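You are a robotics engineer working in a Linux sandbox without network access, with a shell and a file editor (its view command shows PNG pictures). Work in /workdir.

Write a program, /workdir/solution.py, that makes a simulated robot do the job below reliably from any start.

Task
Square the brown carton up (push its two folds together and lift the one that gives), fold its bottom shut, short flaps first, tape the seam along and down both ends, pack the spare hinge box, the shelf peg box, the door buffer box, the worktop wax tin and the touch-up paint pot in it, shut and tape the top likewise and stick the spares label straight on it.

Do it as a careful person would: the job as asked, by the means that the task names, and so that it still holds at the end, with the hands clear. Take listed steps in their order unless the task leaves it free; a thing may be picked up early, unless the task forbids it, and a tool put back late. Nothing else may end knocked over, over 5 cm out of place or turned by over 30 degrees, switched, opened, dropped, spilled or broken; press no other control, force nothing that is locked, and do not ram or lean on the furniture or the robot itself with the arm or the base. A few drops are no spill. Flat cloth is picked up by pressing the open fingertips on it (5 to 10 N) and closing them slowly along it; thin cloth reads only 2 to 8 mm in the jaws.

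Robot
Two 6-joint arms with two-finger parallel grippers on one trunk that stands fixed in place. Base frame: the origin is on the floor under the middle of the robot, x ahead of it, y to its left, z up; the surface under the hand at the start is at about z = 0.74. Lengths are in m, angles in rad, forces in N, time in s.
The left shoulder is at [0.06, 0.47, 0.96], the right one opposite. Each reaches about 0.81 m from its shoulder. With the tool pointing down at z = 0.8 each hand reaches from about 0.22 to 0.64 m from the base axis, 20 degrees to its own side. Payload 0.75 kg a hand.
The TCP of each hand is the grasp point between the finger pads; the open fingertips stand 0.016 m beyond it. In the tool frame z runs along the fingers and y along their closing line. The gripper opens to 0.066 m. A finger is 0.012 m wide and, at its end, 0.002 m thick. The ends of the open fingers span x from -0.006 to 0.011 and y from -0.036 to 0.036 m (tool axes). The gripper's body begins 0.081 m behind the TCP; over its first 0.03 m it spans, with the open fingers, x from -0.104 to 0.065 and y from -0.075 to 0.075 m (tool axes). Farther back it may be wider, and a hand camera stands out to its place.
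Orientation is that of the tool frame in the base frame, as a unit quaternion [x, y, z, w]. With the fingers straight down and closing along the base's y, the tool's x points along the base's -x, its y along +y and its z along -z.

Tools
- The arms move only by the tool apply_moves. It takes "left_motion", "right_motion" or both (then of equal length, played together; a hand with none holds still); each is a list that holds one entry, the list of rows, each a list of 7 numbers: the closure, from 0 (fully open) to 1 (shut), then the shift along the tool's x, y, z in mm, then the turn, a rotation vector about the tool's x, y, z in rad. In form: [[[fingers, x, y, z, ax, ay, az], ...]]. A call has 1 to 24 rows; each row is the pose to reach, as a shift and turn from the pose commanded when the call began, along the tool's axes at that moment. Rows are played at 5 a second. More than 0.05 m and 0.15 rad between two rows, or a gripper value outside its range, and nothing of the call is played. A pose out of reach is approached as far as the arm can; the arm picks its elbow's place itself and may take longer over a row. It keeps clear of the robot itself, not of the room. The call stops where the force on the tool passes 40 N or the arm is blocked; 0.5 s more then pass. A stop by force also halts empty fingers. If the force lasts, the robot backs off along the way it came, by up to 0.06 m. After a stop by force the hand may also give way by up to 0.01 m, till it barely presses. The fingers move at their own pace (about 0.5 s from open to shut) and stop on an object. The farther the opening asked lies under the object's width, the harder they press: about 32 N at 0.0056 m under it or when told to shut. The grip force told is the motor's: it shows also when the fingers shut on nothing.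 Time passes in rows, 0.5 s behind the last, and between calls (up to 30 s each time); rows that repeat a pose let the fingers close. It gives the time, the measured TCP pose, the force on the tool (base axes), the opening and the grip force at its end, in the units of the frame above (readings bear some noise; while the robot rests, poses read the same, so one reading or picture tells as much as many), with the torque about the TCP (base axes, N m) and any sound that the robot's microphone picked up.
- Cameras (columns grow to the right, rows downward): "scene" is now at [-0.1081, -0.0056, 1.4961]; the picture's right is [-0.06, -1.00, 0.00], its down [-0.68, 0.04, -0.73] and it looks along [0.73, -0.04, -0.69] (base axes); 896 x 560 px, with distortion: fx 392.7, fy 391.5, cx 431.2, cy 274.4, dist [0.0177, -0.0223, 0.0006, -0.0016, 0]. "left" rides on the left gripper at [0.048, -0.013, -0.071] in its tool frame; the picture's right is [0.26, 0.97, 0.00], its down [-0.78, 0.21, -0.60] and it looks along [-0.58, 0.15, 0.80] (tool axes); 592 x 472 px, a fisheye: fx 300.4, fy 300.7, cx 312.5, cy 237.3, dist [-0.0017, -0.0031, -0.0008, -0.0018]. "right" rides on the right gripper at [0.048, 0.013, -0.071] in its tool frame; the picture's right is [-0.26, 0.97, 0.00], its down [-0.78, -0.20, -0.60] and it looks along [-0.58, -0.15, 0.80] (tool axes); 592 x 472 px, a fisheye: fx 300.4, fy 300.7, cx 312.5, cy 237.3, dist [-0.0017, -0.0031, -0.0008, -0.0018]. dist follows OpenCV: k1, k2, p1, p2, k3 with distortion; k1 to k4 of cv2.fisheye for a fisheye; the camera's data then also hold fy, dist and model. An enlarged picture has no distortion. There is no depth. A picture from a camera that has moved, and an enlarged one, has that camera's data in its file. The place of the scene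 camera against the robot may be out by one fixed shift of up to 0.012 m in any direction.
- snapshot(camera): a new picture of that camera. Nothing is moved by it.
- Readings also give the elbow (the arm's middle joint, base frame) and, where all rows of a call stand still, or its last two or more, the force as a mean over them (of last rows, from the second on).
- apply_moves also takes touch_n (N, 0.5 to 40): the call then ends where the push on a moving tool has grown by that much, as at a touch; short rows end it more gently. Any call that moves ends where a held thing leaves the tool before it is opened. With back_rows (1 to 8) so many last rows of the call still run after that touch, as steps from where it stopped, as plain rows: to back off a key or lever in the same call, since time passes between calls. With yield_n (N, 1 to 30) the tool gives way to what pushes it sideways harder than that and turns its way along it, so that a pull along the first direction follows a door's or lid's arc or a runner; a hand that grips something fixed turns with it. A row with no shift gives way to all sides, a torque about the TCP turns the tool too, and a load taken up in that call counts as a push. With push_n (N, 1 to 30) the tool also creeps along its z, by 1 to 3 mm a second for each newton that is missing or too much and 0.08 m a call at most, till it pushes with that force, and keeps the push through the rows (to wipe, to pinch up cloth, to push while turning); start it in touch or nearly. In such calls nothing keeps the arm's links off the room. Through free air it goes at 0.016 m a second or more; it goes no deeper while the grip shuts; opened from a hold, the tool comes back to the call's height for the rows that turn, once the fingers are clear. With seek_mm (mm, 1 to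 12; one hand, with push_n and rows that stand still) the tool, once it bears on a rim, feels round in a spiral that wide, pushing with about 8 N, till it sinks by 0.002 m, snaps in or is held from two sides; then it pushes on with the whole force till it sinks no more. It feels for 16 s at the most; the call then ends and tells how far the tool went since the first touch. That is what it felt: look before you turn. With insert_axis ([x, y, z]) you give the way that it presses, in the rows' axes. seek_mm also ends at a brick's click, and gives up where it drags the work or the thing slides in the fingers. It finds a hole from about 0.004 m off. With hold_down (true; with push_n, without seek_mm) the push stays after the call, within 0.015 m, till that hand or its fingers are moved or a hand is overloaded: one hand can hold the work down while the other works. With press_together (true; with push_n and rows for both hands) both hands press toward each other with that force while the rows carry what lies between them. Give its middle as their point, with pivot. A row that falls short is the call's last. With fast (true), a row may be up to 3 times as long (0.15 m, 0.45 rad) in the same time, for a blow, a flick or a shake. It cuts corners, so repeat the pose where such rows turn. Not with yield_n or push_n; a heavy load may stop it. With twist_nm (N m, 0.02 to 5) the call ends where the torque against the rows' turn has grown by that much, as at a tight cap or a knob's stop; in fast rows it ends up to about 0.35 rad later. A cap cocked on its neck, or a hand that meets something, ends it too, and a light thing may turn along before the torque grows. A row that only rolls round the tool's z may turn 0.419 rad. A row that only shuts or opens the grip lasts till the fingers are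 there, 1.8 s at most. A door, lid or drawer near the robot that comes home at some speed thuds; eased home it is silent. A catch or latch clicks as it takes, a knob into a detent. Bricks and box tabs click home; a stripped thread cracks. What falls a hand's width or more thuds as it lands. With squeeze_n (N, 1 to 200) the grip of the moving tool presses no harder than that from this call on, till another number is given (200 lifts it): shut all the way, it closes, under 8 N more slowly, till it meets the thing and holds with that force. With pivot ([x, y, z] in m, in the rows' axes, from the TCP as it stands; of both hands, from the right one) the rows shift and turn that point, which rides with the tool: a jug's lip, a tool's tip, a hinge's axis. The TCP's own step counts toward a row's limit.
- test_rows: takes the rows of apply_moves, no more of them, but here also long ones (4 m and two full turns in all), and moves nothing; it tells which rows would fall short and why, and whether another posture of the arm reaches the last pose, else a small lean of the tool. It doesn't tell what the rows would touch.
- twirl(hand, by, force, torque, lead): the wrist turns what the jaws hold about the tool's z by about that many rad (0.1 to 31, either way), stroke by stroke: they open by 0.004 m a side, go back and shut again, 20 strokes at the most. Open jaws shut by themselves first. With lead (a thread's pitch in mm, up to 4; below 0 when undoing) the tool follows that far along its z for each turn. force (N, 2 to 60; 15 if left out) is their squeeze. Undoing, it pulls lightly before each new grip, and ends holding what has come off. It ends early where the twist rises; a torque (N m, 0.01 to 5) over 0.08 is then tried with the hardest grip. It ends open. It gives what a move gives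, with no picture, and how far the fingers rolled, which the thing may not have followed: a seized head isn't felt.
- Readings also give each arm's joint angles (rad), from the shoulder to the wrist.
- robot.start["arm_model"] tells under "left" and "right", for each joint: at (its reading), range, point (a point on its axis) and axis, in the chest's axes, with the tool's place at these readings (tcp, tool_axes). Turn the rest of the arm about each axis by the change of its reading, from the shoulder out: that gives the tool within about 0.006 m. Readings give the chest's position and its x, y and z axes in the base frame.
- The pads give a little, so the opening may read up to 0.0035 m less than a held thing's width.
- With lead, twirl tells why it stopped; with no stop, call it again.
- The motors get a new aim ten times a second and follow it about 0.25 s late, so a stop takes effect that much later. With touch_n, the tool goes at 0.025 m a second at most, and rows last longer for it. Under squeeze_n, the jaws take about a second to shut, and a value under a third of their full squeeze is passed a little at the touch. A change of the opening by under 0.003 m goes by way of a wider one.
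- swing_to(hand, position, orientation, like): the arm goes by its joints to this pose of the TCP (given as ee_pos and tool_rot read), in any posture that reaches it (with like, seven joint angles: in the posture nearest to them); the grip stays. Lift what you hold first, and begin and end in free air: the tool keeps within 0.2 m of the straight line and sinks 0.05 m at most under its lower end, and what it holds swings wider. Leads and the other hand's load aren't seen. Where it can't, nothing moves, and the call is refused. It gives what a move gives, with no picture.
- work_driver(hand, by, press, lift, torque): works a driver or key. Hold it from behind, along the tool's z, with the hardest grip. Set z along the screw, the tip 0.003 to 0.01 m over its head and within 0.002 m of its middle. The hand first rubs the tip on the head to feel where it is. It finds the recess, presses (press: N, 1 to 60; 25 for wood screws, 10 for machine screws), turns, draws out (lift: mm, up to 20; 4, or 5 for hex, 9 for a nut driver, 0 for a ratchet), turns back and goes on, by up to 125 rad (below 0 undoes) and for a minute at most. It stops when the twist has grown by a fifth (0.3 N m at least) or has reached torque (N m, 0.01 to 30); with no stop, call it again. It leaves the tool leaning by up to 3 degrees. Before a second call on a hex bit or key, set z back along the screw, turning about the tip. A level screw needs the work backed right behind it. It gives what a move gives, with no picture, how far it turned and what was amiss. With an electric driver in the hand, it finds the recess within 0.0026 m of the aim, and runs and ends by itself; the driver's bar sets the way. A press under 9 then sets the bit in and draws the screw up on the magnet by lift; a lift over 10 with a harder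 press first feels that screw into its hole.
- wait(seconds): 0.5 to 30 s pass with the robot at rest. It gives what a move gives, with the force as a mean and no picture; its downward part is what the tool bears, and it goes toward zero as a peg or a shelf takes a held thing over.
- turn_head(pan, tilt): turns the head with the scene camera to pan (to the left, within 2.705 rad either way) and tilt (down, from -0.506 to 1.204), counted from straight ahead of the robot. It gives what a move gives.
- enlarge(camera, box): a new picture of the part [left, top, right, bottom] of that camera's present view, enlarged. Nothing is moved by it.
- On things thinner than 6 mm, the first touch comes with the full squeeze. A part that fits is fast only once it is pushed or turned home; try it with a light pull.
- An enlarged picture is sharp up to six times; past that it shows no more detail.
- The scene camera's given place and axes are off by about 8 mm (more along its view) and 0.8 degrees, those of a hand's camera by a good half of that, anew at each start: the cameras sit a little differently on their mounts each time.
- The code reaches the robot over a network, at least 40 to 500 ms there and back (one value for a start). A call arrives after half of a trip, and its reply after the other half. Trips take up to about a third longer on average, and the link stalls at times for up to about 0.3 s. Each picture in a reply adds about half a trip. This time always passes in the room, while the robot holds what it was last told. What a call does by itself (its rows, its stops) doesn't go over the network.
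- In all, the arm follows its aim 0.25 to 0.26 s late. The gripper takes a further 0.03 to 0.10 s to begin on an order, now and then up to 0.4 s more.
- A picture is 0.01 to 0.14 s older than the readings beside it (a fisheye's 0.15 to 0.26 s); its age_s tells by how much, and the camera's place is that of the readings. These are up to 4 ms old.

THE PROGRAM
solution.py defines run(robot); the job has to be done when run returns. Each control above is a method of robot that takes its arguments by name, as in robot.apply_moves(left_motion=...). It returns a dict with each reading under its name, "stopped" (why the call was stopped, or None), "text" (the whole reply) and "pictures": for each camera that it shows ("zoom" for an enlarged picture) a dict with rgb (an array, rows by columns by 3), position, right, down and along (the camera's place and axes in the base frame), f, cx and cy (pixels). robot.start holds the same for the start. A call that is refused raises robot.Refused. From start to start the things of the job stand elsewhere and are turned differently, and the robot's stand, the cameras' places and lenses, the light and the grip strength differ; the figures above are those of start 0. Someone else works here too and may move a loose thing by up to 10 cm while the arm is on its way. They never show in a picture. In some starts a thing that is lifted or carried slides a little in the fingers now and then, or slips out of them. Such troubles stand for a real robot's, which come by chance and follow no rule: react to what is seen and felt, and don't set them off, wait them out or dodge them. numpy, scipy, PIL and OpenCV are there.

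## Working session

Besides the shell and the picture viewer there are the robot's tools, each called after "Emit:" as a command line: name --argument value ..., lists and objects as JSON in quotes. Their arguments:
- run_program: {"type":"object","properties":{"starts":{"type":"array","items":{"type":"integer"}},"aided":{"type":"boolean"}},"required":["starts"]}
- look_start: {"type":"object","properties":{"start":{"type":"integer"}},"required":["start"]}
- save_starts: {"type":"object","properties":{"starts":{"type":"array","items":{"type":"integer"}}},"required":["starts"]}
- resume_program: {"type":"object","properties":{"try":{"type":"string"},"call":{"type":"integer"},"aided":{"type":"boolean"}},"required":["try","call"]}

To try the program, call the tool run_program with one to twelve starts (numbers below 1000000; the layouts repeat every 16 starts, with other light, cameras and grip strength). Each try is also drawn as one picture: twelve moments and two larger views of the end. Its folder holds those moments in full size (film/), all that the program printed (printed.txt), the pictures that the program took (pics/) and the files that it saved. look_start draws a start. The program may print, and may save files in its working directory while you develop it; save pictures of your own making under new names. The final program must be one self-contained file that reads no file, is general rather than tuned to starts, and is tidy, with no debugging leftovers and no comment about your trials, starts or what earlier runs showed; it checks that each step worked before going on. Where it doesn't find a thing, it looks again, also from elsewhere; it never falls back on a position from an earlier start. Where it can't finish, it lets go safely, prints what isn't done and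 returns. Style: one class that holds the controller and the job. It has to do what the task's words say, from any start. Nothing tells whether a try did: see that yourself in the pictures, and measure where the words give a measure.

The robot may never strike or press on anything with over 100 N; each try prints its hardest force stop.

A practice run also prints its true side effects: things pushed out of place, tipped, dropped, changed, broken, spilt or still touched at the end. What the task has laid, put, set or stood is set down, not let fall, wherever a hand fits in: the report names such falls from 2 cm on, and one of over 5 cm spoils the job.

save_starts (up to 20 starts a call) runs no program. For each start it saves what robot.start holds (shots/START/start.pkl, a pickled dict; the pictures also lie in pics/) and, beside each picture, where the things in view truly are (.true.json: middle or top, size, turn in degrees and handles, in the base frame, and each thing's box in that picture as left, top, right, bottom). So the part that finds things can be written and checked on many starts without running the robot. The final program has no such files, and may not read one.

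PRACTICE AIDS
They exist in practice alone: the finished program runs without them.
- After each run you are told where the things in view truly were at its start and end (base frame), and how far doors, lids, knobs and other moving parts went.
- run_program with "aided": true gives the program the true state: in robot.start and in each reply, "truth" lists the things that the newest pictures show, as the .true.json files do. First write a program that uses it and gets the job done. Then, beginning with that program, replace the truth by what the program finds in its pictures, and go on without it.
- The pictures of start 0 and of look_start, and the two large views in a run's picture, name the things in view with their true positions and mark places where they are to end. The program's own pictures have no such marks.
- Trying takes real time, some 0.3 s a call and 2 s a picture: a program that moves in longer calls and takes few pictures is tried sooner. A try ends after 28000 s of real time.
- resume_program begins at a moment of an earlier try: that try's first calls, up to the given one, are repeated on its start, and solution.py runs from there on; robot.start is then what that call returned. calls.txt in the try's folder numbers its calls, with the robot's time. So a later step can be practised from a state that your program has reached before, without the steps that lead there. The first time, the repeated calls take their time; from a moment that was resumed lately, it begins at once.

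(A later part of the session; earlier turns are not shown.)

Emit:
run_program --starts '[32,33,34,35,36,37,39,41,43,44,45,47]' --aided true

```text
start 32: the program ran to its end; ended at 1988 s after 1000 calls; force stops 0; side effects: none; picture: runs/140_start32/film.png
truly, at the start (base frame, m): brown carton middle [0.421, -0.212, 0.742], turned -76.0 degrees; spare hinge box middle [0.295, 0.156, 0.757], turned -90.0 degrees; brown carton inside top [0.378, -0.223, 0.828], turned -76.0 degrees; shelf peg box middle [0.295, 0.047, 0.753], turned -54.0 degrees; door buffer box middle [0.448, 0.244, 0.755], turned 159.0 degrees; worktop wax tin middle [0.436, -0.006, 0.753], turned -93.0 degrees; touch-up paint pot middle [0.519, -0.026, 0.765], turned 159.0 degrees; spares label middle [0.45, 0.124, 0.815], turned -86.0 degrees; brown carton front bottom flap middle [0.33, -0.234, 0.742], turned to 0.0 degrees (shut 90.0, open 0.0); brown carton left bottom flap middle [0.325, -0.199, 0.749], turned to 0.0 degrees (shut 90.0, open 0.0); brown carton left wall middle [0.413, -0.178, 0.749], turned to 2.0 degrees (shut 90.0, open 0.0); brown carton back bottom flap middle [0.371, -0.399, 0.752], turned to 0.0 degrees (shut 90.0, open 0.0); brown carton back wall middle [0.462, -0.377, 0.752], turned to 178.0 degrees (shut 90.0, open 0.0); label feeder middle [0.476, 0.126, 0.777], turned -86.0 degrees; brown carton front top flap middle [0.512, -0.189, 0.742], turned to 0.0 degrees (shut 90.0, open 0.0); brown carton left top flap middle [0.5, -0.156, 0.749], turned to 0.0 degrees (shut 90.0, open 0.0)
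truly, at the end (base frame, m): brown carton middle [0.341, -0.083, 0.792], turned 42.0 degrees; spare hinge box middle [0.426, -0.169, 0.761], turned 132.0 degrees; shelf peg box middle [0.372, -0.108, 0.756], turned -47.0 degrees; door buffer box middle [0.426, -0.169, 0.792], turned -49.0 degrees; worktop wax tin middle [0.426, -0.165, 0.821], turned 57.0 degrees; spares label middle [0.45, 0.124, 0.815], turned -86.0 degrees; blue tape gun middle [0.297, -0.926, 0.78], turned -23.0 degrees
truly, parts that move: brown carton front bottom flap turns from 90 (shut) to 0 (open) degrees: 0 at the start, -2.5 to 90.3 on the way, 90 at the end; brown carton left bottom flap turns from 90 (shut) to 0 (open) degrees: 0 at the start, 0 to 151.4 on the way, 89.8 at the end; brown carton left wall turns from 90 (shut) to 0 (open) degrees: 2 at the start, 2 to 121.3 on the way, 88.1 at the end; brown carton back bottom flap turns from 90 (shut) to 0 (open) degrees: 0 at the start, -1.5 to 90.4 on the way, 90 at the end; brown carton back wall turns from 90 (shut) to 0 (open) degrees: 178 at the start, 45 to 178 on the way, 91.8 at the end; brown carton front top flap turns from 90 (shut) to 0 (open) degrees: 0 at the start, -85.9 to 90.3 on the way, 90.3 at the end; brown carton left top flap turns from 90 (shut) to 0 (open) degrees: 0 at the start, 0 to 156.3 on the way, 90.4 at the end; brown carton back top flap turns from 90 (shut) to 0 (open) degrees: 0 at the start, -93.1 to 90.4 on the way, 90 at the end
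[0] apart
[449] tape | rr| rr| r| snap
[587] Drawing back, because the door buffer box has moved. pack:1918 pick:1144
[844] Drawing back, because a move fell short: out of reach. shut_and_tape:2092 tape_seam:1880 roll_logged:203 roll_tape:1842
[946] Drawing back, because a move fell short: out of reach. shut_and_tape:2092 tape_seam:1880 roll_logged:203 roll_tape:1842
[971] Drawing back, because the tape gun is not to be seen. survey:1004 find_gun:1109 search:1062
[986] Drawing back, because the tape gun is not to be seen. survey:1004 find_gun:1109 search:1062
[992] Stopped because the tape gun is not to be seen. survey:1004 find_gun:1109 search:1062
2485s real

start 33: the program ran to its end; ended at 2479 s after 1182 calls; force stops 0; side effects: none; picture: runs/140_start33/film.png
truly, at the start (base frame, m): brown carton middle [0.379, -0.102, 0.742], turned -75.0 degrees; spare hinge box middle [0.35, 0.371, 0.757], turned 17.0 degrees; brown carton inside top [0.336, -0.114, 0.828], turned -75.0 degrees; shelf peg box middle [0.368, 0.247, 0.753], turned -36.0 degrees; door buffer box middle [0.486, 0.3, 0.755], turned -93.0 degrees; worktop wax tin middle [0.5, 0.181, 0.753], turned 59.0 degrees; touch-up paint pot middle [0.395, 0.136, 0.765], turned 145.0 degrees; spares label middle [0.627, 0.195, 0.815], turned -118.0 degrees; brown carton left wall middle [0.37, -0.068, 0.749], turned to 2.0 degrees (shut 90.0, open 0.0); brown carton left bottom flap middle [0.283, -0.091, 0.749], turned to 0.0 degrees (shut 90.0, open 0.0); brown carton front bottom flap middle [0.288, -0.126, 0.742], turned to 0.0 degrees (shut 90.0, open 0.0); brown carton left top flap middle [0.457, -0.046, 0.749], turned to 0.0 degrees (shut 90.0, open 0.0); brown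 carton front top flap middle [0.47, -0.078, 0.742], turned to 0.0 degrees (shut 90.0, open 0.0); brown carton back wall middle [0.422, -0.267, 0.752], turned to 178.0 degrees (shut 90.0, open 0.0); brown carton back bottom flap middle [0.331, -0.29, 0.752], turned to 0.0 degrees (shut 90.0, open 0.0); brown carton back top flap middle [0.513, -0.243, 0.752], turned to 0.0 degrees (shut 90.0, open 0.0)
truly, at the end (base frame, m): brown carton middle [0.419, -0.033, 0.792], turned 1.0 degrees; spares label middle [0.418, -0.076, 0.845], turned -89.0 degrees
truly, parts that move: brown carton left wall turns from 90 (shut) to 0 (open) degrees: 2 at the start, 2 to 123.4 on the way, 88.5 at the end; brown carton left bottom flap turns from 90 (shut) to 0 (open) degrees: 0 at the start, 0 to 159.9 on the way, 89.7 at the end; brown carton front bottom flap turns from 90 (shut) to 0 (open) degrees: 0 at the start, -2 to 90.4 on the way, 90 at the end; brown carton left top flap turns from 90 (shut) to 0 (open) degrees: 0 at the start, 0 to 151.9 on the way, 90.8 at the end; brown carton front top flap turns from 90 (shut) to 0 (open) degrees: 0 at the start, -89.2 to 90.5 on the way, 90.3 at the end; brown carton back wall turns from 90 (shut) to 0 (open) degrees: 178 at the start, 45 to 178 on the way, 91.5 at the end; brown carton back bottom flap turns from 90 (shut) to 0 (open) degrees: 0 at the start, -1.5 to 90.4 on the way, 90 at the end; brown carton back top flap turns from 90 (shut) to 0 (open) degrees: 0 at the start, -93.1 to 90.6 on the way, 90.1 at the end
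[0] apart
[232] Drawing back, because a move fell short: out of reach. open_carton:2084 square:1612 travel:845 pass_through:866
[446] tape | rrr| rr| r| snap
[500] Drawing back, because the spare hinge box has moved. pack:1917 hand_over:1951 shift_good:1182 pick:1144
[778] Drawing back, because the short flaps are in the way. shut_and_tape:2091 shut_long_flaps:1719
[898] Drawing back, because a move fell short: out of reach. shut_and_tape:2092 tape_seam:1880 roll_logged:203 roll_tape:1842
[995] Drawing back, because a move fell short: out of reach. shut_and_tape:2092 tape_seam:1880 roll_logged:203 roll_tape:1842
[1115] tape | rr| rr| r| r| r| r| snap
[1181] The carton is packed, taped and labelled.
2844s real

start 34: the program ran to its end; ended at 2251 s after 1058 calls; force stops 0; side effects: none; picture: runs/140_start34/film.png
truly, at the start (base frame, m): spare hinge box middle [0.365, 0.274, 0.757], turned -45.0 degrees; brown carton inside top [0.419, -0.13, 0.828], turned -110.0 degrees; shelf peg box middle [0.388, 0.171, 0.753], turned -84.0 degrees; door buffer box middle [0.464, 0.251, 0.755], turned 50.0 degrees; worktop wax tin middle [0.502, 0.109, 0.753], turned 61.0 degrees; touch-up paint pot middle [0.355, 0.075, 0.765], turned -42.0 degrees; spares label middle [0.65, 0.125, 0.815], turned -62.0 degrees; brown carton back wall middle [0.404, -0.305, 0.752], turned to 178.0 degrees (shut 90.0, open 0.0); brown carton left wall middle [0.473, -0.112, 0.749], turned to 2.0 degrees (shut 90.0, open 0.0); brown carton front bottom flap middle [0.373, -0.113, 0.742], turned to 0.0 degrees (shut 90.0, open 0.0); brown carton left bottom flap middle [0.388, -0.081, 0.749], turned to 0.0 degrees (shut 90.0, open 0.0); brown carton back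 bottom flap middle [0.316, -0.273, 0.752], turned to 0.0 degrees (shut 90.0, open 0.0); brown carton front top flap middle [0.55, -0.176, 0.742], turned to 0.0 degrees (shut 90.0, open 0.0); brown carton right bottom flap middle [0.308, -0.308, 0.745], turned to -0.0 degrees (shut 90.0, open 0.0); brown carton left top flap middle [0.558, -0.142, 0.749], turned to 0.0 degrees (shut 90.0, open 0.0); brown carton back top flap middle [0.493, -0.336, 0.752], turned to 0.0 degrees (shut 90.0, open 0.0)
truly, at the end (base frame, m): brown carton middle [0.341, -0.085, 0.792], turned 43.0 degrees; spare hinge box middle [0.43, -0.174, 0.76], turned 133.0 degrees; shelf peg box middle [0.377, -0.114, 0.757], turned -46.0 degrees; door buffer box middle [0.433, -0.168, 0.792], turned -47.0 degrees; worktop wax tin middle [0.431, -0.167, 0.821], turned 106.0 degrees; touch-up paint pot middle [0.372, -0.109, 0.794], turned 35.0 degrees; spares label middle [0.65, 0.125, 0.815], turned -62.0 degrees
truly, parts that move: brown carton back wall turns from 90 (shut) to 0 (open) degrees: 178 at the start, 45 to 178 on the way, 91.8 at the end; brown carton left wall turns from 90 (shut) to 0 (open) degrees: 2 at the start, 2 to 112.7 on the way, 88.2 at the end; brown carton front bottom flap turns from 90 (shut) to 0 (open) degrees: 0 at the start, -2.8 to 90.4 on the way, 90 at the end; brown carton left bottom flap turns from 90 (shut) to 0 (open) degrees: 0 at the start, -1.1 to 158.8 on the way, 89.8 at the end; brown carton back bottom flap turns from 90 (shut) to 0 (open) degrees: 0 at the start, -1.5 to 90.5 on the way, 90 at the end; brown carton front top flap turns from 90 (shut) to 0 (open) degrees: 0 at the start, -86.2 to 90.3 on the way, 90.3 at the end; brown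 carton right bottom flap turns from 90 (shut) to 0 (open) degrees: -0 at the start, -3.9 to 155.7 on the way, 89.8 at the end; brown carton left top flap turns from 90 (shut) to 0 (open) degrees: 0 at the start, 0 to 150.3 on the way, 90.8 at the end
[0] whole
[415] Once more, because the tape gun is not to be seen in the hand. take_gun:1792 see_gun:1821
[475] tape | rr| rr| r| rsnap
[824] Drawing back, because a move fell short: out of reach. shut_and_tape:2092 tape_seam:1880 roll_logged:203 roll_tape:1842
[897] Drawing back, because a move fell short: out of reach. shut_and_tape:2092 tape_seam:1880 roll_logged:203 roll_tape:1842
[970] Drawing back, because a move fell short: out of reach. shut_and_tape:2092 tape_seam:1880 roll_logged:203 roll_tape:1842
[1040] Drawing back, because a move fell short: out of reach. shut_and_tape:2092 tape_seam:1880 roll_logged:203 roll_tape:1842
[1056] Stopped because a move fell short: out of reach. shut_and_tape:2092 tape_seam:1880 roll_logged:203 roll_tape:1842
2762s real

start 35: the program ran to its end; ended at 2255 s after 1122 calls; force stops 0; side effects: none; picture: runs/140_start35/film.png
truly, at the start (base frame, m): brown carton middle [0.446, -0.131, 0.742], turned -95.0 degrees; spare hinge box middle [0.383, 0.174, 0.757], turned -34.0 degrees; brown carton inside top [0.402, -0.126, 0.828], turned -95.0 degrees; shelf peg box middle [0.367, 0.077, 0.753], turned 166.0 degrees; door buffer box middle [0.536, 0.276, 0.755], turned 175.0 degrees; worktop wax tin middle [0.608, 0.039, 0.753], turned 162.0 degrees; touch-up paint pot middle [0.581, 0.171, 0.765], turned 164.0 degrees; spares label middle [0.675, 0.196, 0.815], turned -68.0 degrees; brown carton left bottom flap middle [0.36, -0.087, 0.749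], turned to 0.0 degrees (shut 90.0, open 0.0); brown carton front bottom flap middle [0.353, -0.122, 0.742], turned to 0.0 degrees (shut 90.0, open 0.0); brown carton left wall middle [0.45, -0.096, 0.749], turned to 2.0 degrees (shut 90.0, open 0.0); brown carton back bottom flap middle [0.337, -0.291, 0.752], turned to 0.0 degrees (shut 90.0, open 0.0); brown carton back wall middle [0.431, -0.3, 0.752], turned to 178.0 degrees (shut 90.0, open 0.0); brown carton right bottom flap middle [0.338, -0.326, 0.745], turned to -0.0 degrees (shut 90.0, open 0.0); brown carton left top flap middle [0.539, -0.104, 0.749], turned to 0.0 degrees (shut 90.0, open 0.0); brown carton front top flap middle [0.54, -0.139, 0.742], turned to 0.0 degrees (shut 90.0, open 0.0)
truly, at the end (base frame, m): brown carton middle [0.422, -0.034, 0.792], turned 0.0 degrees; spares label middle [0.42, -0.069, 0.845], turned -90.0 degrees
truly, parts that move: brown carton left bottom flap turns from 90 (shut) to 0 (open) degrees: 0 at the start, 0 to 157.7 on the way, 89.7 at the end; brown carton front bottom flap turns from 90 (shut) to 0 (open) degrees: 0 at the start, -2 to 90.3 on the way, 90 at the end; brown carton left wall turns from 90 (shut) to 0 (open) degrees: 2 at the start, 2 to 120.9 on the way, 88.3 at the end; brown carton back bottom flap turns from 90 (shut) to 0 (open) degrees: 0 at the start, -1.5 to 90.4 on the way, 90 at the end; brown carton back wall turns from 90 (shut) to 0 (open) degrees: 178 at the start, 45 to 178 on the way, 91.7 at the end; brown carton right bottom flap turns from 90 (shut) to 0 (open) degrees: -0 at the start, -4.7 to 157.5 on the way, 89.8 at the end; brown carton left top flap turns from 90 (shut) to 0 (open) degrees: 0 at the start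, 0 to 154.9 on the way, 90 at the end; brown carton front top flap turns from 90 (shut) to 0 (open) degrees: 0 at the start, -91.6 to 90.3 on the way, 90.2 at the end
[0] apart
[461] tape | rr| rr| r| snap
[831] Drawing back, because a move fell short: out of reach. shut_and_tape:2092 tape_seam:1880 roll_logged:203 roll_tape:1842
[943] Drawing back, because the tape does not catch. shut_and_tape:2092 tape_seam:1878 start_tape:1856
[1061] tape | rr| rr| r| r| r| snap
[1120] The carton is packed, taped and labelled.
2747s real

start 36: the program ran to its end; ended at 1968 s after 920 calls; force stops 1, the hardest at 40 N; side effects: none; picture: runs/140_start36/film.png
truly, at the start (base frame, m): brown carton middle [0.375, -0.298, 0.742], turned -92.0 degrees; spare hinge box middle [0.332, 0.174, 0.757], turned 71.0 degrees; brown carton inside top [0.33, -0.296, 0.828], turned -92.0 degrees; shelf peg box middle [0.492, -0.021, 0.753], turned -32.0 degrees; door buffer box middle [0.456, -0.098, 0.755], turned 170.0 degrees; worktop wax tin middle [0.304, -0.095, 0.753], turned -63.0 degrees; touch-up paint pot middle [0.566, -0.201, 0.765], turned -99.0 degrees; spares label middle [0.45, 0.137, 0.815], turned -97.0 degrees; brown carton left bottom flap middle [0.286, -0.26, 0.749], turned to 0.0 degrees (shut 90.0, open 0.0); brown carton front bottom flap middle [0.281, -0.295, 0.742], turned to 0.0 degrees (shut 90.0, open 0.0); brown carton left wall middle [0.376, -0.263, 0.749], turned to 2.0 degrees (shut 90.0, open 0.0); brown carton back bottom flap middle [0.275, -0.464, 0.752], turned to 0.0 degrees (shut 90.0, open 0.0); brown carton back wall middle [0.369, -0.468, 0.752], turned to 178.0 degrees (shut 90.0, open 0.0); brown carton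 left top flap middle [0.466, -0.266, 0.749], turned to 0.0 degrees (shut 90.0, open 0.0); brown carton front top flap middle [0.469, -0.301, 0.742], turned to 0.0 degrees (shut 90.0, open 0.0); brown carton back top flap middle [0.463, -0.471, 0.752], turned to 0.0 degrees (shut 90.0, open 0.0)
truly, at the end (base frame, m): brown carton middle [0.416, -0.042, 0.792], turned 0.0 degrees; spares label middle [0.415, -0.081, 0.845], turned -90.0 degrees; blue tape gun middle [0.456, -0.705, 0.769], turned 22.0 degrees
truly, parts that move: brown carton left bottom flap turns from 90 (shut) to 0 (open) degrees: 0 at the start, -1.4 to 156.3 on the way, 89.7 at the end; brown carton front bottom flap turns from 90 (shut) to 0 (open) degrees: 0 at the start, -2.9 to 90.3 on the way, 90 at the end; brown carton left wall turns from 90 (shut) to 0 (open) degrees: 2 at the start, 2 to 110.3 on the way, 87.7 at the end; brown carton back bottom flap turns from 90 (shut) to 0 (open) degrees: 0 at the start, -1.3 to 90.3 on the way, 90 at the end; brown carton back wall turns from 90 (shut) to 0 (open) degrees: 178 at the start, 45 to 178 on the way, 92.3 at the end; brown carton left top flap turns from 90 (shut) to 0 (open) degrees: 0 at the start, 0 to 151.7 on the way, 90 at the end; brown carton front top flap turns from 90 (shut) to 0 (open) degrees: 0 at the start, -91 to 90.3 on the way, 90.2 at the end; brown carton back top flap turns from 90 (shut) to 0 (open) degrees: 0 at the start, -93.9 to 90.3 on the way, 90 at the end
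[0] whole
[260] Drawing back, because a move fell short: stopped in row 5 (right hand): the force on the tool passed its limit at 40 N (the readin open_carton:2080 lay_ready:1488 together:1340
[473] tape | rr| rr| r| snap
[705] Drawing back, because a move fell short: out of reach. shut_and_tape:2087 slide:1375 find_carton:1304 park:922 travel:845
[859] tape | rrr| rr| rrr| snap
[918] The carton is packed, taped and labelled.
2349s real

start 37: the program ran to its end; ended at 2084 s after 1098 calls; force stops 0; side effects: none; picture: runs/140_start37/film.png
truly, at the start (base frame, m): brown carton middle [0.373, -0.13, 0.742], turned -55.0 degrees; spare hinge box middle [0.32, 0.189, 0.757], turned -46.0 degrees; brown carton inside top [0.336, -0.156, 0.828], turned -55.0 degrees; shelf peg box middle [0.292, 0.366, 0.753], turned 25.0 degrees; door buffer box middle [0.496, 0.208, 0.755], turned 157.0 degrees; worktop wax tin middle [0.446, 0.093, 0.753], turned -40.0 degrees; touch-up paint pot middle [0.557, 0.065, 0.765], turned -4.0 degrees; spares label middle [0.598, 0.205, 0.815], turned -95.0 degrees; brown carton left wall middle [0.352, -0.101, 0.749], turned to 2.0 degrees (shut 90.0, open 0.0); brown carton left bottom flap middle [0.279, -0.153, 0.749], turned to 0.0 degrees (shut 90.0, open 0.0); brown carton front bottom flap middle [0.296, -0.184, 0.742], turned to 0.0 degrees (shut 90.0, open 0.0); brown carton left top flap middle [0.426, -0.049, 0.749], turned to 0.0 degrees (shut 90.0, open 0.0); brown carton front top flap middle [0.449, -0.075, 0.742], turned to 0.0 degrees (shut 90.0, open 0.0); brown carton back wall middle [0.471, -0.268, 0.752], turned to 178.0 degrees (shut 90.0, open 0.0); brown carton back bottom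 flap middle [0.395, -0.323, 0.752], turned to 0.0 degrees (shut 90.0, open 0.0); brown carton back top flap middle [0.548, -0.214, 0.752], turned to 0.0 degrees (shut 90.0, open 0.0)
truly, at the end (base frame, m): brown carton middle [0.425, -0.036, 0.792], turned 0.0 degrees; spares label middle [0.421, -0.075, 0.845], turned -90.0 degrees
truly, parts that move: brown carton left wall turns from 90 (shut) to 0 (open) degrees: 2 at the start, 2 to 114.6 on the way, 88.8 at the end; brown carton left bottom flap turns from 90 (shut) to 0 (open) degrees: 0 at the start, -1.1 to 150.7 on the way, 89.7 at the end; brown carton front bottom flap turns from 90 (shut) to 0 (open) degrees: 0 at the start, -1.9 to 90.5 on the way, 90 at the end; brown carton left top flap turns from 90 (shut) to 0 (open) degrees: 0 at the start, 0 to 152.1 on the way, 90.6 at the end; brown carton front top flap turns from 90 (shut) to 0 (open) degrees: 0 at the start, -92 to 90.4 on the way, 90.3 at the end; brown carton back wall turns from 90 (shut) to 0 (open) degrees: 178 at the start, 45 to 178 on the way, 91.2 at the end; brown carton back bottom flap turns from 90 (shut) to 0 (open) degrees: 0 at the start, -1.5 to 90.5 on the way, 90 at the end; brown carton back top flap turns from 90 (shut) to 0 (open) degrees: 0 at the start, -94.2 to 90.4 on the way, 90 at the end
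[0] apart
[183] Drawing back, because the touch-up paint pot is not in the jaws. clear_away:1240 shift_good:1182 pick:1152
[499] tape | rr| rr| r| r| snap
[597] Drawing back, because something has slipped out of the jaws. pack:1917 hand_over:1951 shift_good:1190 set_down:1162 travel:845
[899] Drawing back, because a move fell short: out of reach. shut_and_tape:2092 tape_seam:1880 roll_logged:203 roll_tape:1842
[1032] tape | rr| rr| r| r| rr| snap
[1096] The carton is packed, taped and labelled.
2533s real

start 39: the program ran to its end; ended at 1426 s after 691 calls; force stops 0; side effects: none; picture: runs/140_start39/film.png
truly, at the start (base frame, m): brown carton middle [0.349, -0.255, 0.742], turned -64.0 degrees; spare hinge box middle [0.328, 0.19, 0.757], turned 78.0 degrees; brown carton inside top [0.309, -0.275, 0.828], turned -64.0 degrees; shelf peg box middle [0.403, -0.034, 0.753], turned 71.0 degrees; door buffer box middle [0.358, 0.081, 0.755], turned -150.0 degrees; worktop wax tin middle [0.312, -0.047, 0.753], turned -117.0 degrees; touch-up paint pot middle [0.493, -0.078, 0.765], turned 164.0 degrees; spares label middle [0.476, 0.109, 0.815], turned -88.0 degrees; label feeder middle [0.502, 0.11, 0.777], turned -88.0 degrees; brown carton back wall middle [0.424, -0.407, 0.752], turned to 178.0 degrees (shut 90.0, open 0.0); brown carton back bottom flap middle [0.34, -0.449, 0.752], turned to 0.0 degrees (shut 90.0, open 0.0); brown carton left wall middle [0.333, -0.224, 0.749], turned to 2.0 degrees (shut 90.0, open 0.0); brown carton back top flap middle [0.508, -0.366, 0.752], turned to 0.0 degrees (shut 90.0, open 0.0); brown carton front bottom flap middle [0.264, -0.297, 0.742], turned to 0.0 degrees (shut 90.0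, open 0.0); brown carton left bottom flap middle [0.252, -0.264, 0.749], turned to 0.0 degrees (shut 90.0, open 0.0); brown carton front top flap middle [0.433, -0.214, 0.742], turned to 0.0 degrees (shut 90.0, open 0.0)
truly, at the end (base frame, m): brown carton middle [0.346, -0.094, 0.876], turned -133.0 degrees; spare hinge box middle [0.328, 0.19, 0.757], turned 78.0 degrees; brown carton inside top [0.409, -0.152, 0.921], turned -133.0 degrees; shelf peg box middle [0.597, 0.249, 0.753], turned 45.0 degrees; door buffer box middle [0.438, 0.273, 0.755], turned 179.0 degrees; worktop wax tin middle [0.28, 0.311, 0.753], turned -115.0 degrees; touch-up paint pot middle [0.544, 0.31, 0.765], turned 151.0 degrees; spares label middle [0.476, 0.109, 0.815], turned -88.0 degrees
truly, parts that move: brown carton back wall turns from 90 (shut) to 0 (open) degrees: 178 at the start, 45 to 178 on the way, 91.1 at the end; brown carton back bottom flap turns from 90 (shut) to 0 (open) degrees: 0 at the start, -1.5 to 90.4 on the way, 90.3 at the end; brown carton left wall turns from 90 (shut) to 0 (open) degrees: 2 at the start, 2 to 112.1 on the way, 88.9 at the end; brown carton back top flap turns from 90 (shut) to 0 (open) degrees: 0 at the start, -2.8 to 5.5 on the way, 5 at the end; brown carton front bottom flap turns from 90 (shut) to 0 (open) degrees: 0 at the start, -2 to 90.4 on the way, 90.4 at the end; brown carton left bottom flap turns from 90 (shut) to 0 (open) degrees: 0 at the start, -1.4 to 153.2 on the way, 92.3 at the end; brown carton front top flap turns from 90 (shut) to 0 (open) degrees: 0 at the start, -3.9 to 4 on the way, 2.2 at the end; brown carton left top flap turns from 90 (shut) to 0 (open) degrees: 0 at the start, 0 to 0 on the way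, 0 at the end
[0] whole
[560] Drawing back, because the tape does not run along the seam and down both ends. shut_and_tape:2092 tape_seam:1884
[630] Drawing back, because something has slipped out of the jaws. shut_and_tape:2092 tape_seam:1882 return_gun:1831 set_down:1162 travel:845
[659] Drawing back, because the tape gun is not to be seen. survey:1004 find_gun:1109 search:1062
[683] Drawing back, because the tape gun is not to be seen. survey:1004 find_gun:1109 search:1062
[687] Stopped because the tape gun is not to be seen. survey:1004 find_gun:1109 search:1062
1831s real

start 41: the program ran to its end; ended at 2247 s after 1018 calls; force stops 0; side effects: none; picture: runs/140_start41/film.png
truly, at the start (base frame, m): brown carton middle [0.362, -0.182, 0.742], turned -83.0 degrees; spare hinge box middle [0.358, 0.151, 0.757], turned -171.0 degrees; brown carton inside top [0.318, -0.188, 0.828], turned -83.0 degrees; shelf peg box middle [0.379, 0.034, 0.753], turned -59.0 degrees; door buffer box middle [0.479, 0.141, 0.755], turned -150.0 degrees; worktop wax tin middle [0.483, 0.259, 0.753], turned 4.0 degrees; touch-up paint pot middle [0.503, 0.015, 0.765], turned 27.0 degrees; spares label middle [0.594, 0.17, 0.815], turned -83.0 degrees; brown carton left wall middle [0.358, -0.147, 0.749], turned to 2.0 degrees (shut 90.0, open 0.0); brown carton left bottom flap middle [0.269, -0.158, 0.749], turned to 0.0 degrees (shut 90.0, open 0.0); brown carton front bottom flap middle [0.269, -0.193, 0.742], turned to 0.0 degrees (shut 90.0, open 0.0); brown carton left top flap middle [0.447, -0.137, 0.749], turned to 0.0 degrees (shut 90.0, open 0.0); brown carton back wall middle [0.382, -0.351, 0.752], turned to 178.0 degrees (shut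 90.0, open 0.0); brown carton front top flap middle [0.455, -0.171, 0.742], turned to 0.0 degrees (shut 90.0, open 0.0); brown carton back bottom flap middle [0.289, -0.362, 0.752], turned to 0.0 degrees (shut 90.0, open 0.0); brown carton back top flap middle [0.475, -0.34, 0.752], turned to 0.0 degrees (shut 90.0, open 0.0)
truly, at the end (base frame, m): brown carton middle [0.339, -0.08, 0.792], turned 44.0 degrees; spare hinge box middle [0.427, -0.167, 0.761], turned 134.0 degrees; shelf peg box middle [0.367, -0.104, 0.756], turned -46.0 degrees; door buffer box middle [0.424, -0.161, 0.793], turned 134.0 degrees; worktop wax tin middle [0.427, -0.162, 0.821], turned 113.0 degrees; spares label middle [0.594, 0.17, 0.815], turned -83.0 degrees; blue tape gun middle [0.517, -0.582, 0.769], turned 21.0 degrees
truly, parts that move: brown carton left wall turns from 90 (shut) to 0 (open) degrees: 2 at the start, 2 to 121.7 on the way, 90.1 at the end; brown carton left bottom flap turns from 90 (shut) to 0 (open) degrees: 0 at the start, 0 to 146.4 on the way, 89.8 at the end; brown carton front bottom flap turns from 90 (shut) to 0 (open) degrees: 0 at the start, -3.1 to 90.5 on the way, 90 at the end; brown carton left top flap turns from 90 (shut) to 0 (open) degrees: 0 at the start, 0 to 152.5 on the way, 92.3 at the end; brown carton back wall turns from 90 (shut) to 0 (open) degrees: 178 at the start, 45 to 178 on the way, 89.9 at the end; brown carton front top flap turns from 90 (shut) to 0 (open) degrees: 0 at the start, -87.9 to 90.4 on the way, 90.4 at the end; brown carton back bottom flap turns from 90 (shut) to 0 (open) degrees: 0 at the start, -1.5 to 90.5 on the way, 90 at the end; brown carton back top flap turns from 90 (shut) to 0 (open) degrees: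 0 at the start, -94.3 to 90.4 on the way, 90.2 at the end
[0] whole
[447] tape | rr| rr| r| r| snap
[793] Drawing back, because a move fell short: out of reach. shut_and_tape:2092 tape_seam:1880 roll_logged:203 roll_tape:1842
[863] Drawing back, because a move fell short: out of reach. shut_and_tape:2092 tape_seam:1880 roll_logged:203 roll_tape:1842
[931] Drawing back, because a move fell short: out of reach. shut_and_tape:2092 tape_seam:1880 roll_logged:203 roll_tape:1842
[1002] Drawing back, because a move fell short: out of reach. shut_and_tape:2092 tape_seam:1880 roll_logged:203 roll_tape:1842
[1017] Stopped because a move fell short: out of reach. shut_and_tape:2092 tape_seam:1880 roll_logged:203 roll_tape:1842
2638s real

start 43: the program ran to its end; ended at 2318 s after 1163 calls; force stops 0; side effects: none; picture: runs/140_start43/film.png
truly, at the start (base frame, m): spare hinge box middle [0.353, 0.171, 0.757], turned 89.0 degrees; brown carton inside top [0.473, -0.144, 0.828], turned -102.0 degrees; shelf peg box middle [0.392, 0.051, 0.753], turned 78.0 degrees; door buffer box middle [0.472, 0.195, 0.755], turned 90.0 degrees; worktop wax tin middle [0.519, 0.06, 0.753], turned 173.0 degrees; touch-up paint pot middle [0.556, 0.128, 0.765], turned 4.0 degrees; spares label middle [0.637, 0.224, 0.815], turned -82.0 degrees; brown carton left bottom flap middle [0.436, -0.1, 0.749], turned to 0.0 degrees (shut 90.0, open 0.0); brown carton front bottom flap middle [0.425, -0.134, 0.742], turned to 0.0 degrees (shut 90.0, open 0.0); brown carton back bottom flap middle [0.39, -0.3, 0.752], turned to 0.0 degrees (shut 90.0, open 0.0); brown carton left wall middle [0.524, -0.119, 0.749], turned to 2.0 degrees (shut 90.0, open 0.0);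 brown carton right bottom flap middle [0.386, -0.335, 0.745], turned to -0.0 degrees (shut 90.0, open 0.0); brown carton back wall middle [0.482, -0.32, 0.752], turned to 178.0 degrees (shut 90.0, open 0.0); brown carton left top flap middle [0.612, -0.138, 0.749], turned to 0.0 degrees (shut 90.0, open 0.0); brown carton front top flap middle [0.609, -0.173, 0.742], turned to 0.0 degrees (shut 90.0, open 0.0); brown carton back top flap middle [0.573, -0.339, 0.752], turned to 0.0 degrees (shut 90.0, open 0.0)
truly, at the end (base frame, m): brown carton middle [0.416, -0.036, 0.792], turned 0.0 degrees; spares label middle [0.41, -0.077, 0.845], turned -90.0 degrees
truly, parts that move: brown carton left bottom flap turns from 90 (shut) to 0 (open) degrees: 0 at the start, 0 to 165.2 on the way, 89.7 at the end; brown carton front bottom flap turns from 90 (shut) to 0 (open) degrees: 0 at the start, -1.9 to 90.5 on the way, 90 at the end; brown carton back bottom flap turns from 90 (shut) to 0 (open) degrees: 0 at the start, -5.1 to 90.6 on the way, 90 at the end; brown carton left wall turns from 90 (shut) to 0 (open) degrees: 2 at the start, 2 to 120.6 on the way, 88.8 at the end; brown carton right bottom flap turns from 90 (shut) to 0 (open) degrees: -0 at the start, -0 to 164.4 on the way, 89.8 at the end; brown carton back wall turns from 90 (shut) to 0 (open) degrees: 178 at the start, 45 to 178 on the way, 91.2 at the end; brown carton left top flap turns from 90 (shut) to 0 (open) degrees: 0 at the start, 0 to 151.1 on the way, 90 at the end; brown carton front top flap turns from 90 (shut) to 0 (open) degrees: 0 at the start, -90.2 to 90.4 on the way, 90.3 at the end
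[0] apart
[435] tape | rr| rrr| r| snap
[829] Drawing back, because a move fell short: out of reach. shut_and_tape:2092 tape_seam:1880 roll_logged:203 roll_tape:1842
[879] Once more, because something has slipped out of the jaws. take_gun:1792 see_gun:1812 travel:845 pass_through:864 swing:735
[971] Drawing back, because the tape does not run along the seam and down both ends. shut_and_tape:2092 tape_seam:1884
[1095] tape | rrr| rr| r| snap, r| snap, rr| snap
[1159] The carton is packed, taped and labelled.
2774s real

start 44: the program ran to its end; ended at 1767 s after 869 calls; force stops 0; side effects: none; picture: runs/140_start44/film.png
truly, at the start (base frame, m): brown carton middle [0.355, -0.215, 0.742], turned -90.0 degrees; spare hinge box middle [0.526, -0.024, 0.757], turned 3.0 degrees; brown carton inside top [0.31, -0.215, 0.828], turned -90.0 degrees; shelf peg box middle [0.294, 0.18, 0.753], turned 22.0 degrees; door buffer box middle [0.355, -0.057, 0.755], turned -151.0 degrees; worktop wax tin middle [0.404, 0.143, 0.753], turned -2.0 degrees; touch-up paint pot middle [0.441, -0.049, 0.765], turned -13.0 degrees; spares label middle [0.48, 0.08, 0.815], turned -90.0 degrees; brown carton left wall middle [0.355, -0.18, 0.749], turned to 2.0 degrees (shut 90.0, open 0.0); brown carton front top flap middle [0.449, -0.215, 0.742], turned to 0.0 degrees (shut 90.0, open 0.0); brown carton left top flap middle [0.445, -0.18, 0.749], turned to 0.0 degrees (shut 90.0, open 0.0); brown carton back wall middle [0.355, -0.385, 0.752], turned to 178.0 degrees (shut 90.0, open 0.0); brown carton back top flap middle [0.449, -0.385, 0.752], turned to 0.0 degrees (shut 90.0, open 0.0); brown carton left bottom flap middle [0.265, -0.18,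 0.749], turned to 0.0 degrees (shut 90.0, open 0.0); brown carton front bottom flap middle [0.261, -0.215, 0.742], turned to 0.0 degrees (shut 90.0, open 0.0); brown carton back bottom flap middle [0.261, -0.385, 0.752], turned to 0.0 degrees (shut 90.0, open 0.0)
truly, at the end (base frame, m): brown carton middle [0.397, -0.104, 0.792], turned 9.0 degrees; spare hinge box middle [0.419, -0.223, 0.761], turned -81.0 degrees; brown carton inside top [0.41, -0.19, 0.748], turned 9.0 degrees; shelf peg box middle [0.405, -0.145, 0.757], turned 99.0 degrees; door buffer box middle [0.42, -0.226, 0.793], turned 98.0 degrees; worktop wax tin middle [0.424, -0.218, 0.821], turned -90.0 degrees; touch-up paint pot middle [0.289, 0.039, 0.765], turned -9.0 degrees; spares label middle [0.474, 0.066, 0.815], turned -68.0 degrees; blue tape gun middle [0.387, -0.664, 0.769], turned 8.0 degrees; brown carton back top flap middle [0.431, -0.307, 0.872], turned to -47.0 degrees (shut 90.0, open 0.0)
truly, parts that move: brown carton left wall turns from 90 (shut) to 0 (open) degrees: 2 at the start, 2 to 120.7 on the way, 89.3 at the end; brown carton front top flap turns from 90 (shut) to 0 (open) degrees: 0 at the start, -89.4 to 2.4 on the way, -44.6 at the end; brown carton left top flap turns from 90 (shut) to 0 (open) degrees: 0 at the start, 0 to 0 on the way, 0 at the end; brown carton back wall turns from 90 (shut) to 0 (open) degrees: 178 at the start, 45 to 178 on the way, 90.7 at the end; brown carton back top flap turns from 90 (shut) to 0 (open) degrees: 0 at the start, -94.5 to 4.1 on the way, -47 at the end; brown carton left bottom flap turns from 90 (shut) to 0 (open) degrees: 0 at the start, -1 to 157.6 on the way, 90 at the end; brown carton front bottom flap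 turns from 90 (shut) to 0 (open) degrees: 0 at the start, -1.8 to 90.6 on the way, 90.2 at the end; brown carton back bottom flap turns from 90 (shut) to 0 (open) degrees: 0 at the start, -1.4 to 90.7 on the way, 90.2 at the end
[0] whole
[165] Drawing back, because the right hand has no room for its work. clear_away:1237 shift_good:1182 pick:1140 way_to:1135 choose:124
[177] Drawing back, because the right hand has no room for its work. clear_away:1237 shift_good:1182 pick:1140 way_to:1135 choose:124
[212] Drawing back, because the right hand has no room for its work. clear_away:1237 shift_good:1182 pick:1140 way_to:1135 choose:124
[224] Drawing back, because the right hand has no room for its work. clear_away:1237 shift_good:1182 pick:1140 way_to:1135 choose:124
[489] Drawing back, because the tape does not run along the seam and down both ends. shut_and_tape:2092 tape_seam:1884
[523] Once more, because something has slipped out of the jaws. take_gun:1792 see_gun:1812 travel:845 pass_through:866
[545] Once more, because the tape gun is not to be seen in the hand. take_gun:1792 see_gun:1821
[606] tape | rrr| rr| snap
[815] Drawing back, because the touch-up paint pot has moved. pack:1918 pick:1144
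[829] Drawing back, because the touch-up paint pot has moved. pack:1918 pick:1144
[843] Drawing back, because the touch-up paint pot has moved. pack:1918 pick:1144
[857] Drawing back, because the touch-up paint pot has moved. pack:1918 pick:1144
[865] Stopped because the touch-up paint pot has moved. pack:1918 pick:1144
2125s real

start 45: the program ran to its end; ended at 1776 s after 898 calls; force stops 0; side effects: none; picture: runs/140_start45/film.png
truly, at the start (base frame, m): spare hinge box middle [0.392, 0.192, 0.757], turned 100.0 degrees; brown carton inside top [0.445, -0.126, 0.828], turned -112.0 degrees; shelf peg box middle [0.338, 0.027, 0.753], turned -52.0 degrees; door buffer box middle [0.494, 0.179, 0.755], turned -62.0 degrees; worktop wax tin middle [0.37, 0.286, 0.753], turned -118.0 degrees; touch-up paint pot middle [0.48, 0.069, 0.765], turned -167.0 degrees; spares label middle [0.609, 0.121, 0.815], turned -94.0 degrees; brown carton back bottom flap middle [0.337, -0.265, 0.752], turned to 0.0 degrees (shut 90.0, open 0.0); brown carton front bottom flap middle [0.399, -0.107, 0.742], turned to 0.0 degrees (shut 90.0, open 0.0); brown carton left bottom flap middle [0.416, -0.076, 0.749], turned to 0.0 degrees (shut 90.0, open 0.0); brown carton right bottom flap middle [0.327, -0.299, 0.745], turned to -0.0 degrees (shut 90.0, open 0.0); brown carton back wall middle [0.424, -0.3, 0.752], turned to 178.0 degrees (shut 90.0, open 0.0); brown carton left wall middle [0.499, -0.109, 0.749], turned to 2.0 degrees (shut 90.0, open 0.0); brown carton back top flap middle [0.511, -0.335, 0.752], turned to 0.0 degrees (shut 90.0, open 0.0); brown carton front top flap middle [0.574, -0.177, 0.742], turned to 0.0 degrees (shut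 90.0, open 0.0); brown carton left top flap middle [0.583, -0.143, 0.749], turned to 0.0 degrees (shut 90.0, open 0.0)
truly, at the end (base frame, m): brown carton middle [0.35, -0.088, 0.792], turned 47.0 degrees; spare hinge box middle [0.44, -0.161, 0.761], turned -43.0 degrees; shelf peg box middle [0.387, -0.116, 0.756], turned -43.0 degrees; door buffer box middle [0.446, -0.16, 0.792], turned 137.0 degrees; worktop wax tin middle [0.445, -0.168, 0.821], turned -5.0 degrees; touch-up paint pot middle [0.388, -0.113, 0.794], turned 8.0 degrees; spares label middle [0.609, 0.121, 0.815], turned -94.0 degrees; blue tape gun middle [0.363, -0.385, 0.767], turned 0.0 degrees
truly, parts that move: brown carton back bottom flap turns from 90 (shut) to 0 (open) degrees: 0 at the start, -1.5 to 90.5 on the way, 90 at the end; brown carton front bottom flap turns from 90 (shut) to 0 (open) degrees: 0 at the start, -2.2 to 90.5 on the way, 90 at the end; brown carton left bottom flap turns from 90 (shut) to 0 (open) degrees: 0 at the start, 0 to 147.6 on the way, 89.8 at the end; brown carton right bottom flap turns from 90 (shut) to 0 (open) degrees: -0 at the start, -4.5 to 158 on the way, 89.8 at the end; brown carton back wall turns from 90 (shut) to 0 (open) degrees: 178 at the start, 45 to 178 on the way, 91.2 at the end; brown carton left wall turns from 90 (shut) to 0 (open) degrees: 2 at the start, 2 to 122.4 on the way, 88.8 at the end; brown carton back top flap turns from 90 (shut) to 0 (open) degrees: 0 at the start, -95.2 to 90.5 on the way, 90.2 at the end; brown carton front top flap turns from 90 (shut) to 0 (open) degrees: 0 at the start, -83.4 to 90.4 on the way, 90.4 at the end
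[0] whole
[435] tape | rrr| rr| r| snap
[809] Drawing back, because a move fell short: out of reach. shut_and_tape:2092 tape_seam:1880 roll_logged:203 roll_tape:1842
[843] Drawing back, because the tape gun is not to be seen. survey:1004 find_gun:1109 search:1062
[867] Drawing back, because the tape gun is not to be seen. survey:1004 find_gun:1109 search:1062
[891] Drawing back, because the tape gun is not to be seen. survey:1004 find_gun:1109 search:1062
[895] Stopped because the tape gun is not to be seen. survey:1004 find_gun:1109 search:1062
2112s real

start 47: the program ran to its end; ended at 1318 s after 634 calls; force stops 0; side effects: none; picture: runs/140_start47/film.png
truly, at the start (base frame, m): brown carton middle [0.329, -0.233, 0.742], turned -85.0 degrees; spare hinge box middle [0.331, 0.068, 0.757], turned -141.0 degrees; brown carton inside top [0.285, -0.237, 0.828], turned -85.0 degrees; shelf peg box middle [0.306, 0.226, 0.753], turned -75.0 degrees; door buffer box middle [0.277, -0.035, 0.755], turned 86.0 degrees; worktop wax tin middle [0.37, -0.035, 0.753], turned 125.0 degrees; touch-up paint pot middle [0.583, -0.061, 0.765], turned 171.0 degrees; spares label middle [0.541, 0.105, 0.815], turned -82.0 degrees; brown carton back top flap middle [0.438, -0.394, 0.752], turned to 0.0 degrees (shut 90.0, open 0.0); brown carton back wall middle [0.345, -0.402, 0.752], turned to 178.0 degrees (shut 90.0, open 0.0); brown carton front top flap middle [0.423, -0.225, 0.742], turned to 0.0 degrees (shut 90.0, open 0.0); brown carton left top flap middle [0.416, -0.19, 0.749], turned to 0.0 degrees (shut 90.0, open 0.0); label feeder middle [0.567, 0.109, 0.777], turned -82.0 degrees; brown carton left wall middle [0.326, -0.198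, 0.749], turned to 2.0 degrees (shut 90.0, open 0.0); brown carton back bottom flap middle [0.251, -0.411, 0.752], turned to 0.0 degrees (shut 90.0, open 0.0); blue tape gun middle [0.45, -0.638, 0.769], turned 30.0 degrees
truly, at the end (base frame, m): brown carton middle [0.391, -0.104, 0.792], turned 8.0 degrees; spare hinge box middle [0.408, -0.227, 0.761], turned 98.0 degrees; shelf peg box middle [0.399, -0.134, 0.757], turned -82.0 degrees; door buffer box middle [0.787, 0.172, 0.758], turned 93.0 degrees; worktop wax tin middle [0.278, 0.31, 0.753], turned 126.0 degrees; touch-up paint pot middle [0.379, 0.331, 0.765], turned -118.0 degrees; spares label middle [0.541, 0.105, 0.815], turned -82.0 degrees; blue tape gun middle [0.457, -0.646, 0.769], turned 27.0 degrees
truly, parts that move: brown carton back top flap turns from 90 (shut) to 0 (open) degrees: 0 at the start, -91.6 to 6.5 on the way, -45.9 at the end; brown carton back wall turns from 90 (shut) to 0 (open) degrees: 178 at the start, 45 to 178 on the way, 90.6 at the end; brown carton front top flap turns from 90 (shut) to 0 (open) degrees: 0 at the start, -83.8 to 2.2 on the way, -41.9 at the end; brown carton left top flap turns from 90 (shut) to 0 (open) degrees: 0 at the start, 0 to 0 on the way, 0 at the end; brown carton left wall turns from 90 (shut) to 0 (open) degrees: 2 at the start, 2 to 112.1 on the way, 89.4 at the end; brown carton back bottom flap turns from 90 (shut) to 0 (open) degrees: 0 at the start, -1.5 to 90.5 on the way, 90.1 at the end; brown carton front bottom flap turns from 90 (shut) to 0 (open) degrees: 0 at the start, -2.8 to 90.5 on the way, 90.2 at the end; brown carton left bottom flap turns from 90 (shut) to 0 (open) degrees: 0 at the start, -1.5 to 156.7 on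 the way, 90 at the end
[0] apart
[487] tape | rr| rr| r| snap
[616] Drawing back, because something has slipped out of the jaws. pack:1917 hand_over:1951 shift_good:1190 set_down:1162 travel:845
[629] Drawing back, because the left hand has no room for its work. pack:1917 hand_over:1951 shift_good:1182 pick:1140 way_to:1135
[633] Stopped because the left hand has no room for its work. pack:1917 hand_over:1951 shift_good:1182 pick:1140 way_to:1135
1512s real
```

```bash
cd /workdir; for r in 32 33 35 37; do echo "--- $r"; grep -nE '^  T|follow' runs/140_start$r/log.txt | cut -c1-140 | awk -F: '{print $2}' | sed -n '17,45p' | grep -E 'aside|-(40|110|128|143|116|117|150|185),'; done
```

```text
--- 32
  T416 -40,3 est[-40,5,6]p54w0,-0 true[-34,-1,10]p51w4,1 g21.9 F3,5 d-1 L3,26  rr
  T418 -110,3 est[-112,5,4]p45w0,-0 true[-107,-2,10]p43w3,1 g21.9 F1,4 d-1 L3,26  rr
  T420 -128,4 est[-138,4,-5]p37w-0,-1 true[-141,-1,-8]p37w3,1 g21.5 F1,-3 d-1 L3,26  
  T422 -143,2 est[-147,3,1]p30w0,-0 true[-151,-3,0]p30w3,1 g21.6 F1,-3 d-1 L3,25  
  T424 -143,-25 est[-147,3,-25]p25w0,-0 true[-150,-2,-26]p25w3,1 g21.6 F1,-2 d-1 L3,26  
  T426 -116,-25 est[-122,3,-27]p25w0,0 true[-139,-7,-45]p31w2,2 g23.0 F-10,0 d-1 L3,26  r
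  T428 -116,-38 est[-121,6,-38]p24w1,-0 true[-138,-8,-57]p31w2,2 g22.8 F-7,0 d-1 L4,26  
  T430 -117,8 est[-121,3,6]p25w0,0 true[-139,-9,-13]p31w1,2 g22.8 F-1,-7 d-1 L4,26  
  T432 -150,8 est[-153,4,8]p30w0,0 true[-173,-10,-9]p37w1,2 g22.8 F1,-5 d-1 L4,26  
  T434 -185,65 est[-188,1,63]p55w0,-0 true[-211,-13,55]p61w4,2 g22.8 F-0,-5 d-1 L4,25  snap
  T832 aside est[35,2,6]p62w0,-0 true[41,0,7]p61w8,1 g21.7 F2,5 d1 L2,23  rrrr
  T834 -40,3 est[-39,3,5]p54w0,-0 true[-32,-2,7]p52w7,1 g21.7 F2,4 d1 L2,25  rr
  T836 -110,3 est[-109,2,5]p45w-0,-0 true[-102,-6,8]p43w6,2 g21.7 F2,2 d1 L2,24  rrr
  T838 -128,4 est[-135,3,-5]p37w0,-0 true[-132,-6,-6]p37w5,2 g21.6 F0,-4 d1 L3,24  
--- 33
  T415 -40,3 est[-42,5,3]p54w-0,-0 true[-32,-5,10]p50w3,1 g22.2 F2,3 d-0 L4,27  rrr
  T417 -110,3 est[-114,5,2]p45w-0,-0 true[-105,-4,10]p41w3,1 g22.2 F2,1 d-0 L4,28  rr
  T419 -128,4 est[-137,5,-4]p37w-0,-1 true[-143,-5,-9]p38w2,1 g21.5 F-0,-4 d-0 L4,30  
  T421 -143,2 est[-146,2,2]p29w-0,-0 true[-150,-6,0]p30w2,1 g21.9 F1,-4 d-0 L4,28  
  T423 -143,-25 est[-147,5,-26]p24w0,-1 true[-151,-5,-30]p25w1,1 g21.9 F1,-3 d-0 L4,29  
  T425 -116,-25 est[-122,6,-29]p25w0,-0 true[-138,-8,-46]p30w0,1 g23.1 F-12,-1 d-0 L4,28  r
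  T427 -116,-38 est[-121,8,-39]p24w0,-1 true[-137,-6,-58]p30w0,0 g23.2 F-11,2 d-0 L4,28  
  T429 -117,8 est[-122,4,6]p24w-0,0 true[-137,-10,-12]p30w-0,1 g23.2 F-2,-6 d-0 L4,29  
  T431 -150,8 est[-154,3,7]p30w-0,0 true[-171,-10,-9]p36w0,1 g23.2 F1,-5 d-0 L4,27  
  T433 -185,65 est[-187,3,64]p54w-0,-0 true[-208,-9,56]p60w5,1 g22.4 F-1,-6 d-0 L4,28  snap
  T886 aside est[32,2,5]p62w-0,0 true[38,2,8]p60w5,1 g22.0 F3,5 d0 L4,22  rrr
  T888 -40,3 est[-43,3,5]p54w-0,-0 true[-38,4,8]p52w3,0 g22.0 F2,3 d0 L5,23  rr
  T890 -110,3 est[-114,4,3]p45w-0,-0 true[-107,6,7]p43w3,0 g22.0 F2,3 d0 L5,24  rrr
  T892 -128,4 est[-140,4,-7]p37w-1,-0 true[-141,5,-8]p37w3,1 g21.6 F-0,-4 d0 L5,23  
--- 35
  T428 -40,3 est[-39,1,2]p54w-0,-0 true[-30,-2,11]p50w4,0 g22.1 F3,4 d0 L1,26  rr
  T430 -110,3 est[-110,0,0]p45w-0,-0 true[-100,-4,11]p41w3,0 g22.1 F2,1 d0 L1,26  rr
  T432 -128,4 est[-131,-2,-2]p36w-1,-0 true[-125,-4,10]p32w3,0 g22.1 F1,-0 d0 L1,26  
  T434 -143,2 est[-141,-2,2]p29w-0,-0 true[-147,-7,1]p30w3,0 g21.9 F0,-3 d0 L1,26  
  T436 -143,-25 est[-142,0,-25]p24w-0,-1 true[-147,-5,-26]p25w3,0 g21.9 F-0,-2 d0 L1,26  
  T438 -116,-25 est[-117,3,-30]p25w0,-1 true[-138,-7,-50]p32w1,-2 g24.1 F-12,-1 d1 L1,26  r
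  T440 -116,-38 est[-116,4,-40]p24w1,-1 true[-140,-3,-60]p32w-0,-2 g24.1 F-12,2 d1 L3,26  
  T442 -117,8 est[-117,0,5]p24w0,0 true[-140,-8,-14]p31w-1,-1 g23.9 F-3,-8 d1 L3,26  
  T444 -150,8 est[-149,-2,7]p30w0,0 true[-174,-9,-10]p37w-1,-1 g23.8 F0,-6 d1 L3,26  
  T446 -185,65 est[-183,-1,64]p54w-0,-0 true[-213,-9,56]p61w1,0 g23.7 F-1,-6 d1 L3,26  snap
  T819 aside est[36,-1,6]p62w0,0 true[52,0,7]p58w7,0 g22.2 F2,4 d2 L2,24  rrr
  T821 -40,3 est[-38,1,4]p54w-0,-0 true[-22,-1,7]p50w6,0 g22.2 F2,4 d2 L2,25  rr
  T823 -110,3 est[-110,0,1]p45w-0,-0 true[-96,-4,7]p42w5,0 g22.2 F2,2 d2 L2,25  rr
  T825 -128,4 est[-131,1,-2]p36w-0,-0 true[-116,-2,9]p32w5,0 g22.2 F1,-1 d2 L2,25  r
--- 37
  T466 -40,3 est[-38,4,6]p54w0,-0 true[-31,-2,10]p51w4,1 g21.7 F3,5 d1 L4,26  rr
  T468 -110,3 est[-109,3,4]p45w-0,-0 true[-104,1,10]p42w3,0 g21.7 F2,2 d1 L5,26  rr
  T470 -128,4 est[-134,2,-4]p37w-0,-1 true[-137,-2,-5]p37w3,1 g21.6 F0,-3 d1 L5,26  
  T472 -143,2 est[-144,2,2]p29w0,-1 true[-146,-2,3]p29w3,1 g21.5 F1,-3 d1 L5,25  
  T474 -143,-25 est[-144,1,-25]p24w0,-1 true[-146,-3,-23]p24w2,1 g21.5 F1,-3 d1 L5,26  
  T476 -116,-25 est[-119,2,-29]p25w0,0 true[-136,-7,-44]p31w2,2 g22.7 F-11,0 d1 L5,25  r
  T478 -116,-38 est[-118,3,-41]p24w1,-1 true[-138,-3,-57]p30w1,1 g22.7 F-12,2 d2 L6,25  
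  T480 -117,8 est[-118,0,6]p24w0,1 true[-137,-7,-9]p30w-0,2 g23.0 F-2,-6 d2 L6,26  r
  T482 -150,8 est[-151,1,7]p30w0,0 true[-173,-5,-8]p36w1,2 g23.1 F1,-6 d2 L6,27  
  T484 -185,65 est[-184,1,64]p54w0,-0 true[-210,-7,57]p61w4,2 g22.4 F-1,-5 d2 L6,26  snap
  T887 aside est[35,1,6]p62w-0,-0 true[41,0,7]p60w4,0 g21.6 F3,4 d0 L1,25  rrr
  T889 -40,3 est[-40,1,4]p54w-0,-0 true[-33,2,7]p52w4,0 g21.7 F2,4 d0 L1,24  rrr
  T891 -110,3 est[-111,0,2]p45w-0,-0 true[-104,2,7]p44w3,0 g21.7 F2,2 d-1 L1,24  rr
  T893 -128,4 est[-138,2,-8]p37w-0,-0 true[-138,4,-8]p38w2,0 g21.8 F2,-4 d-1 L1,24  
```

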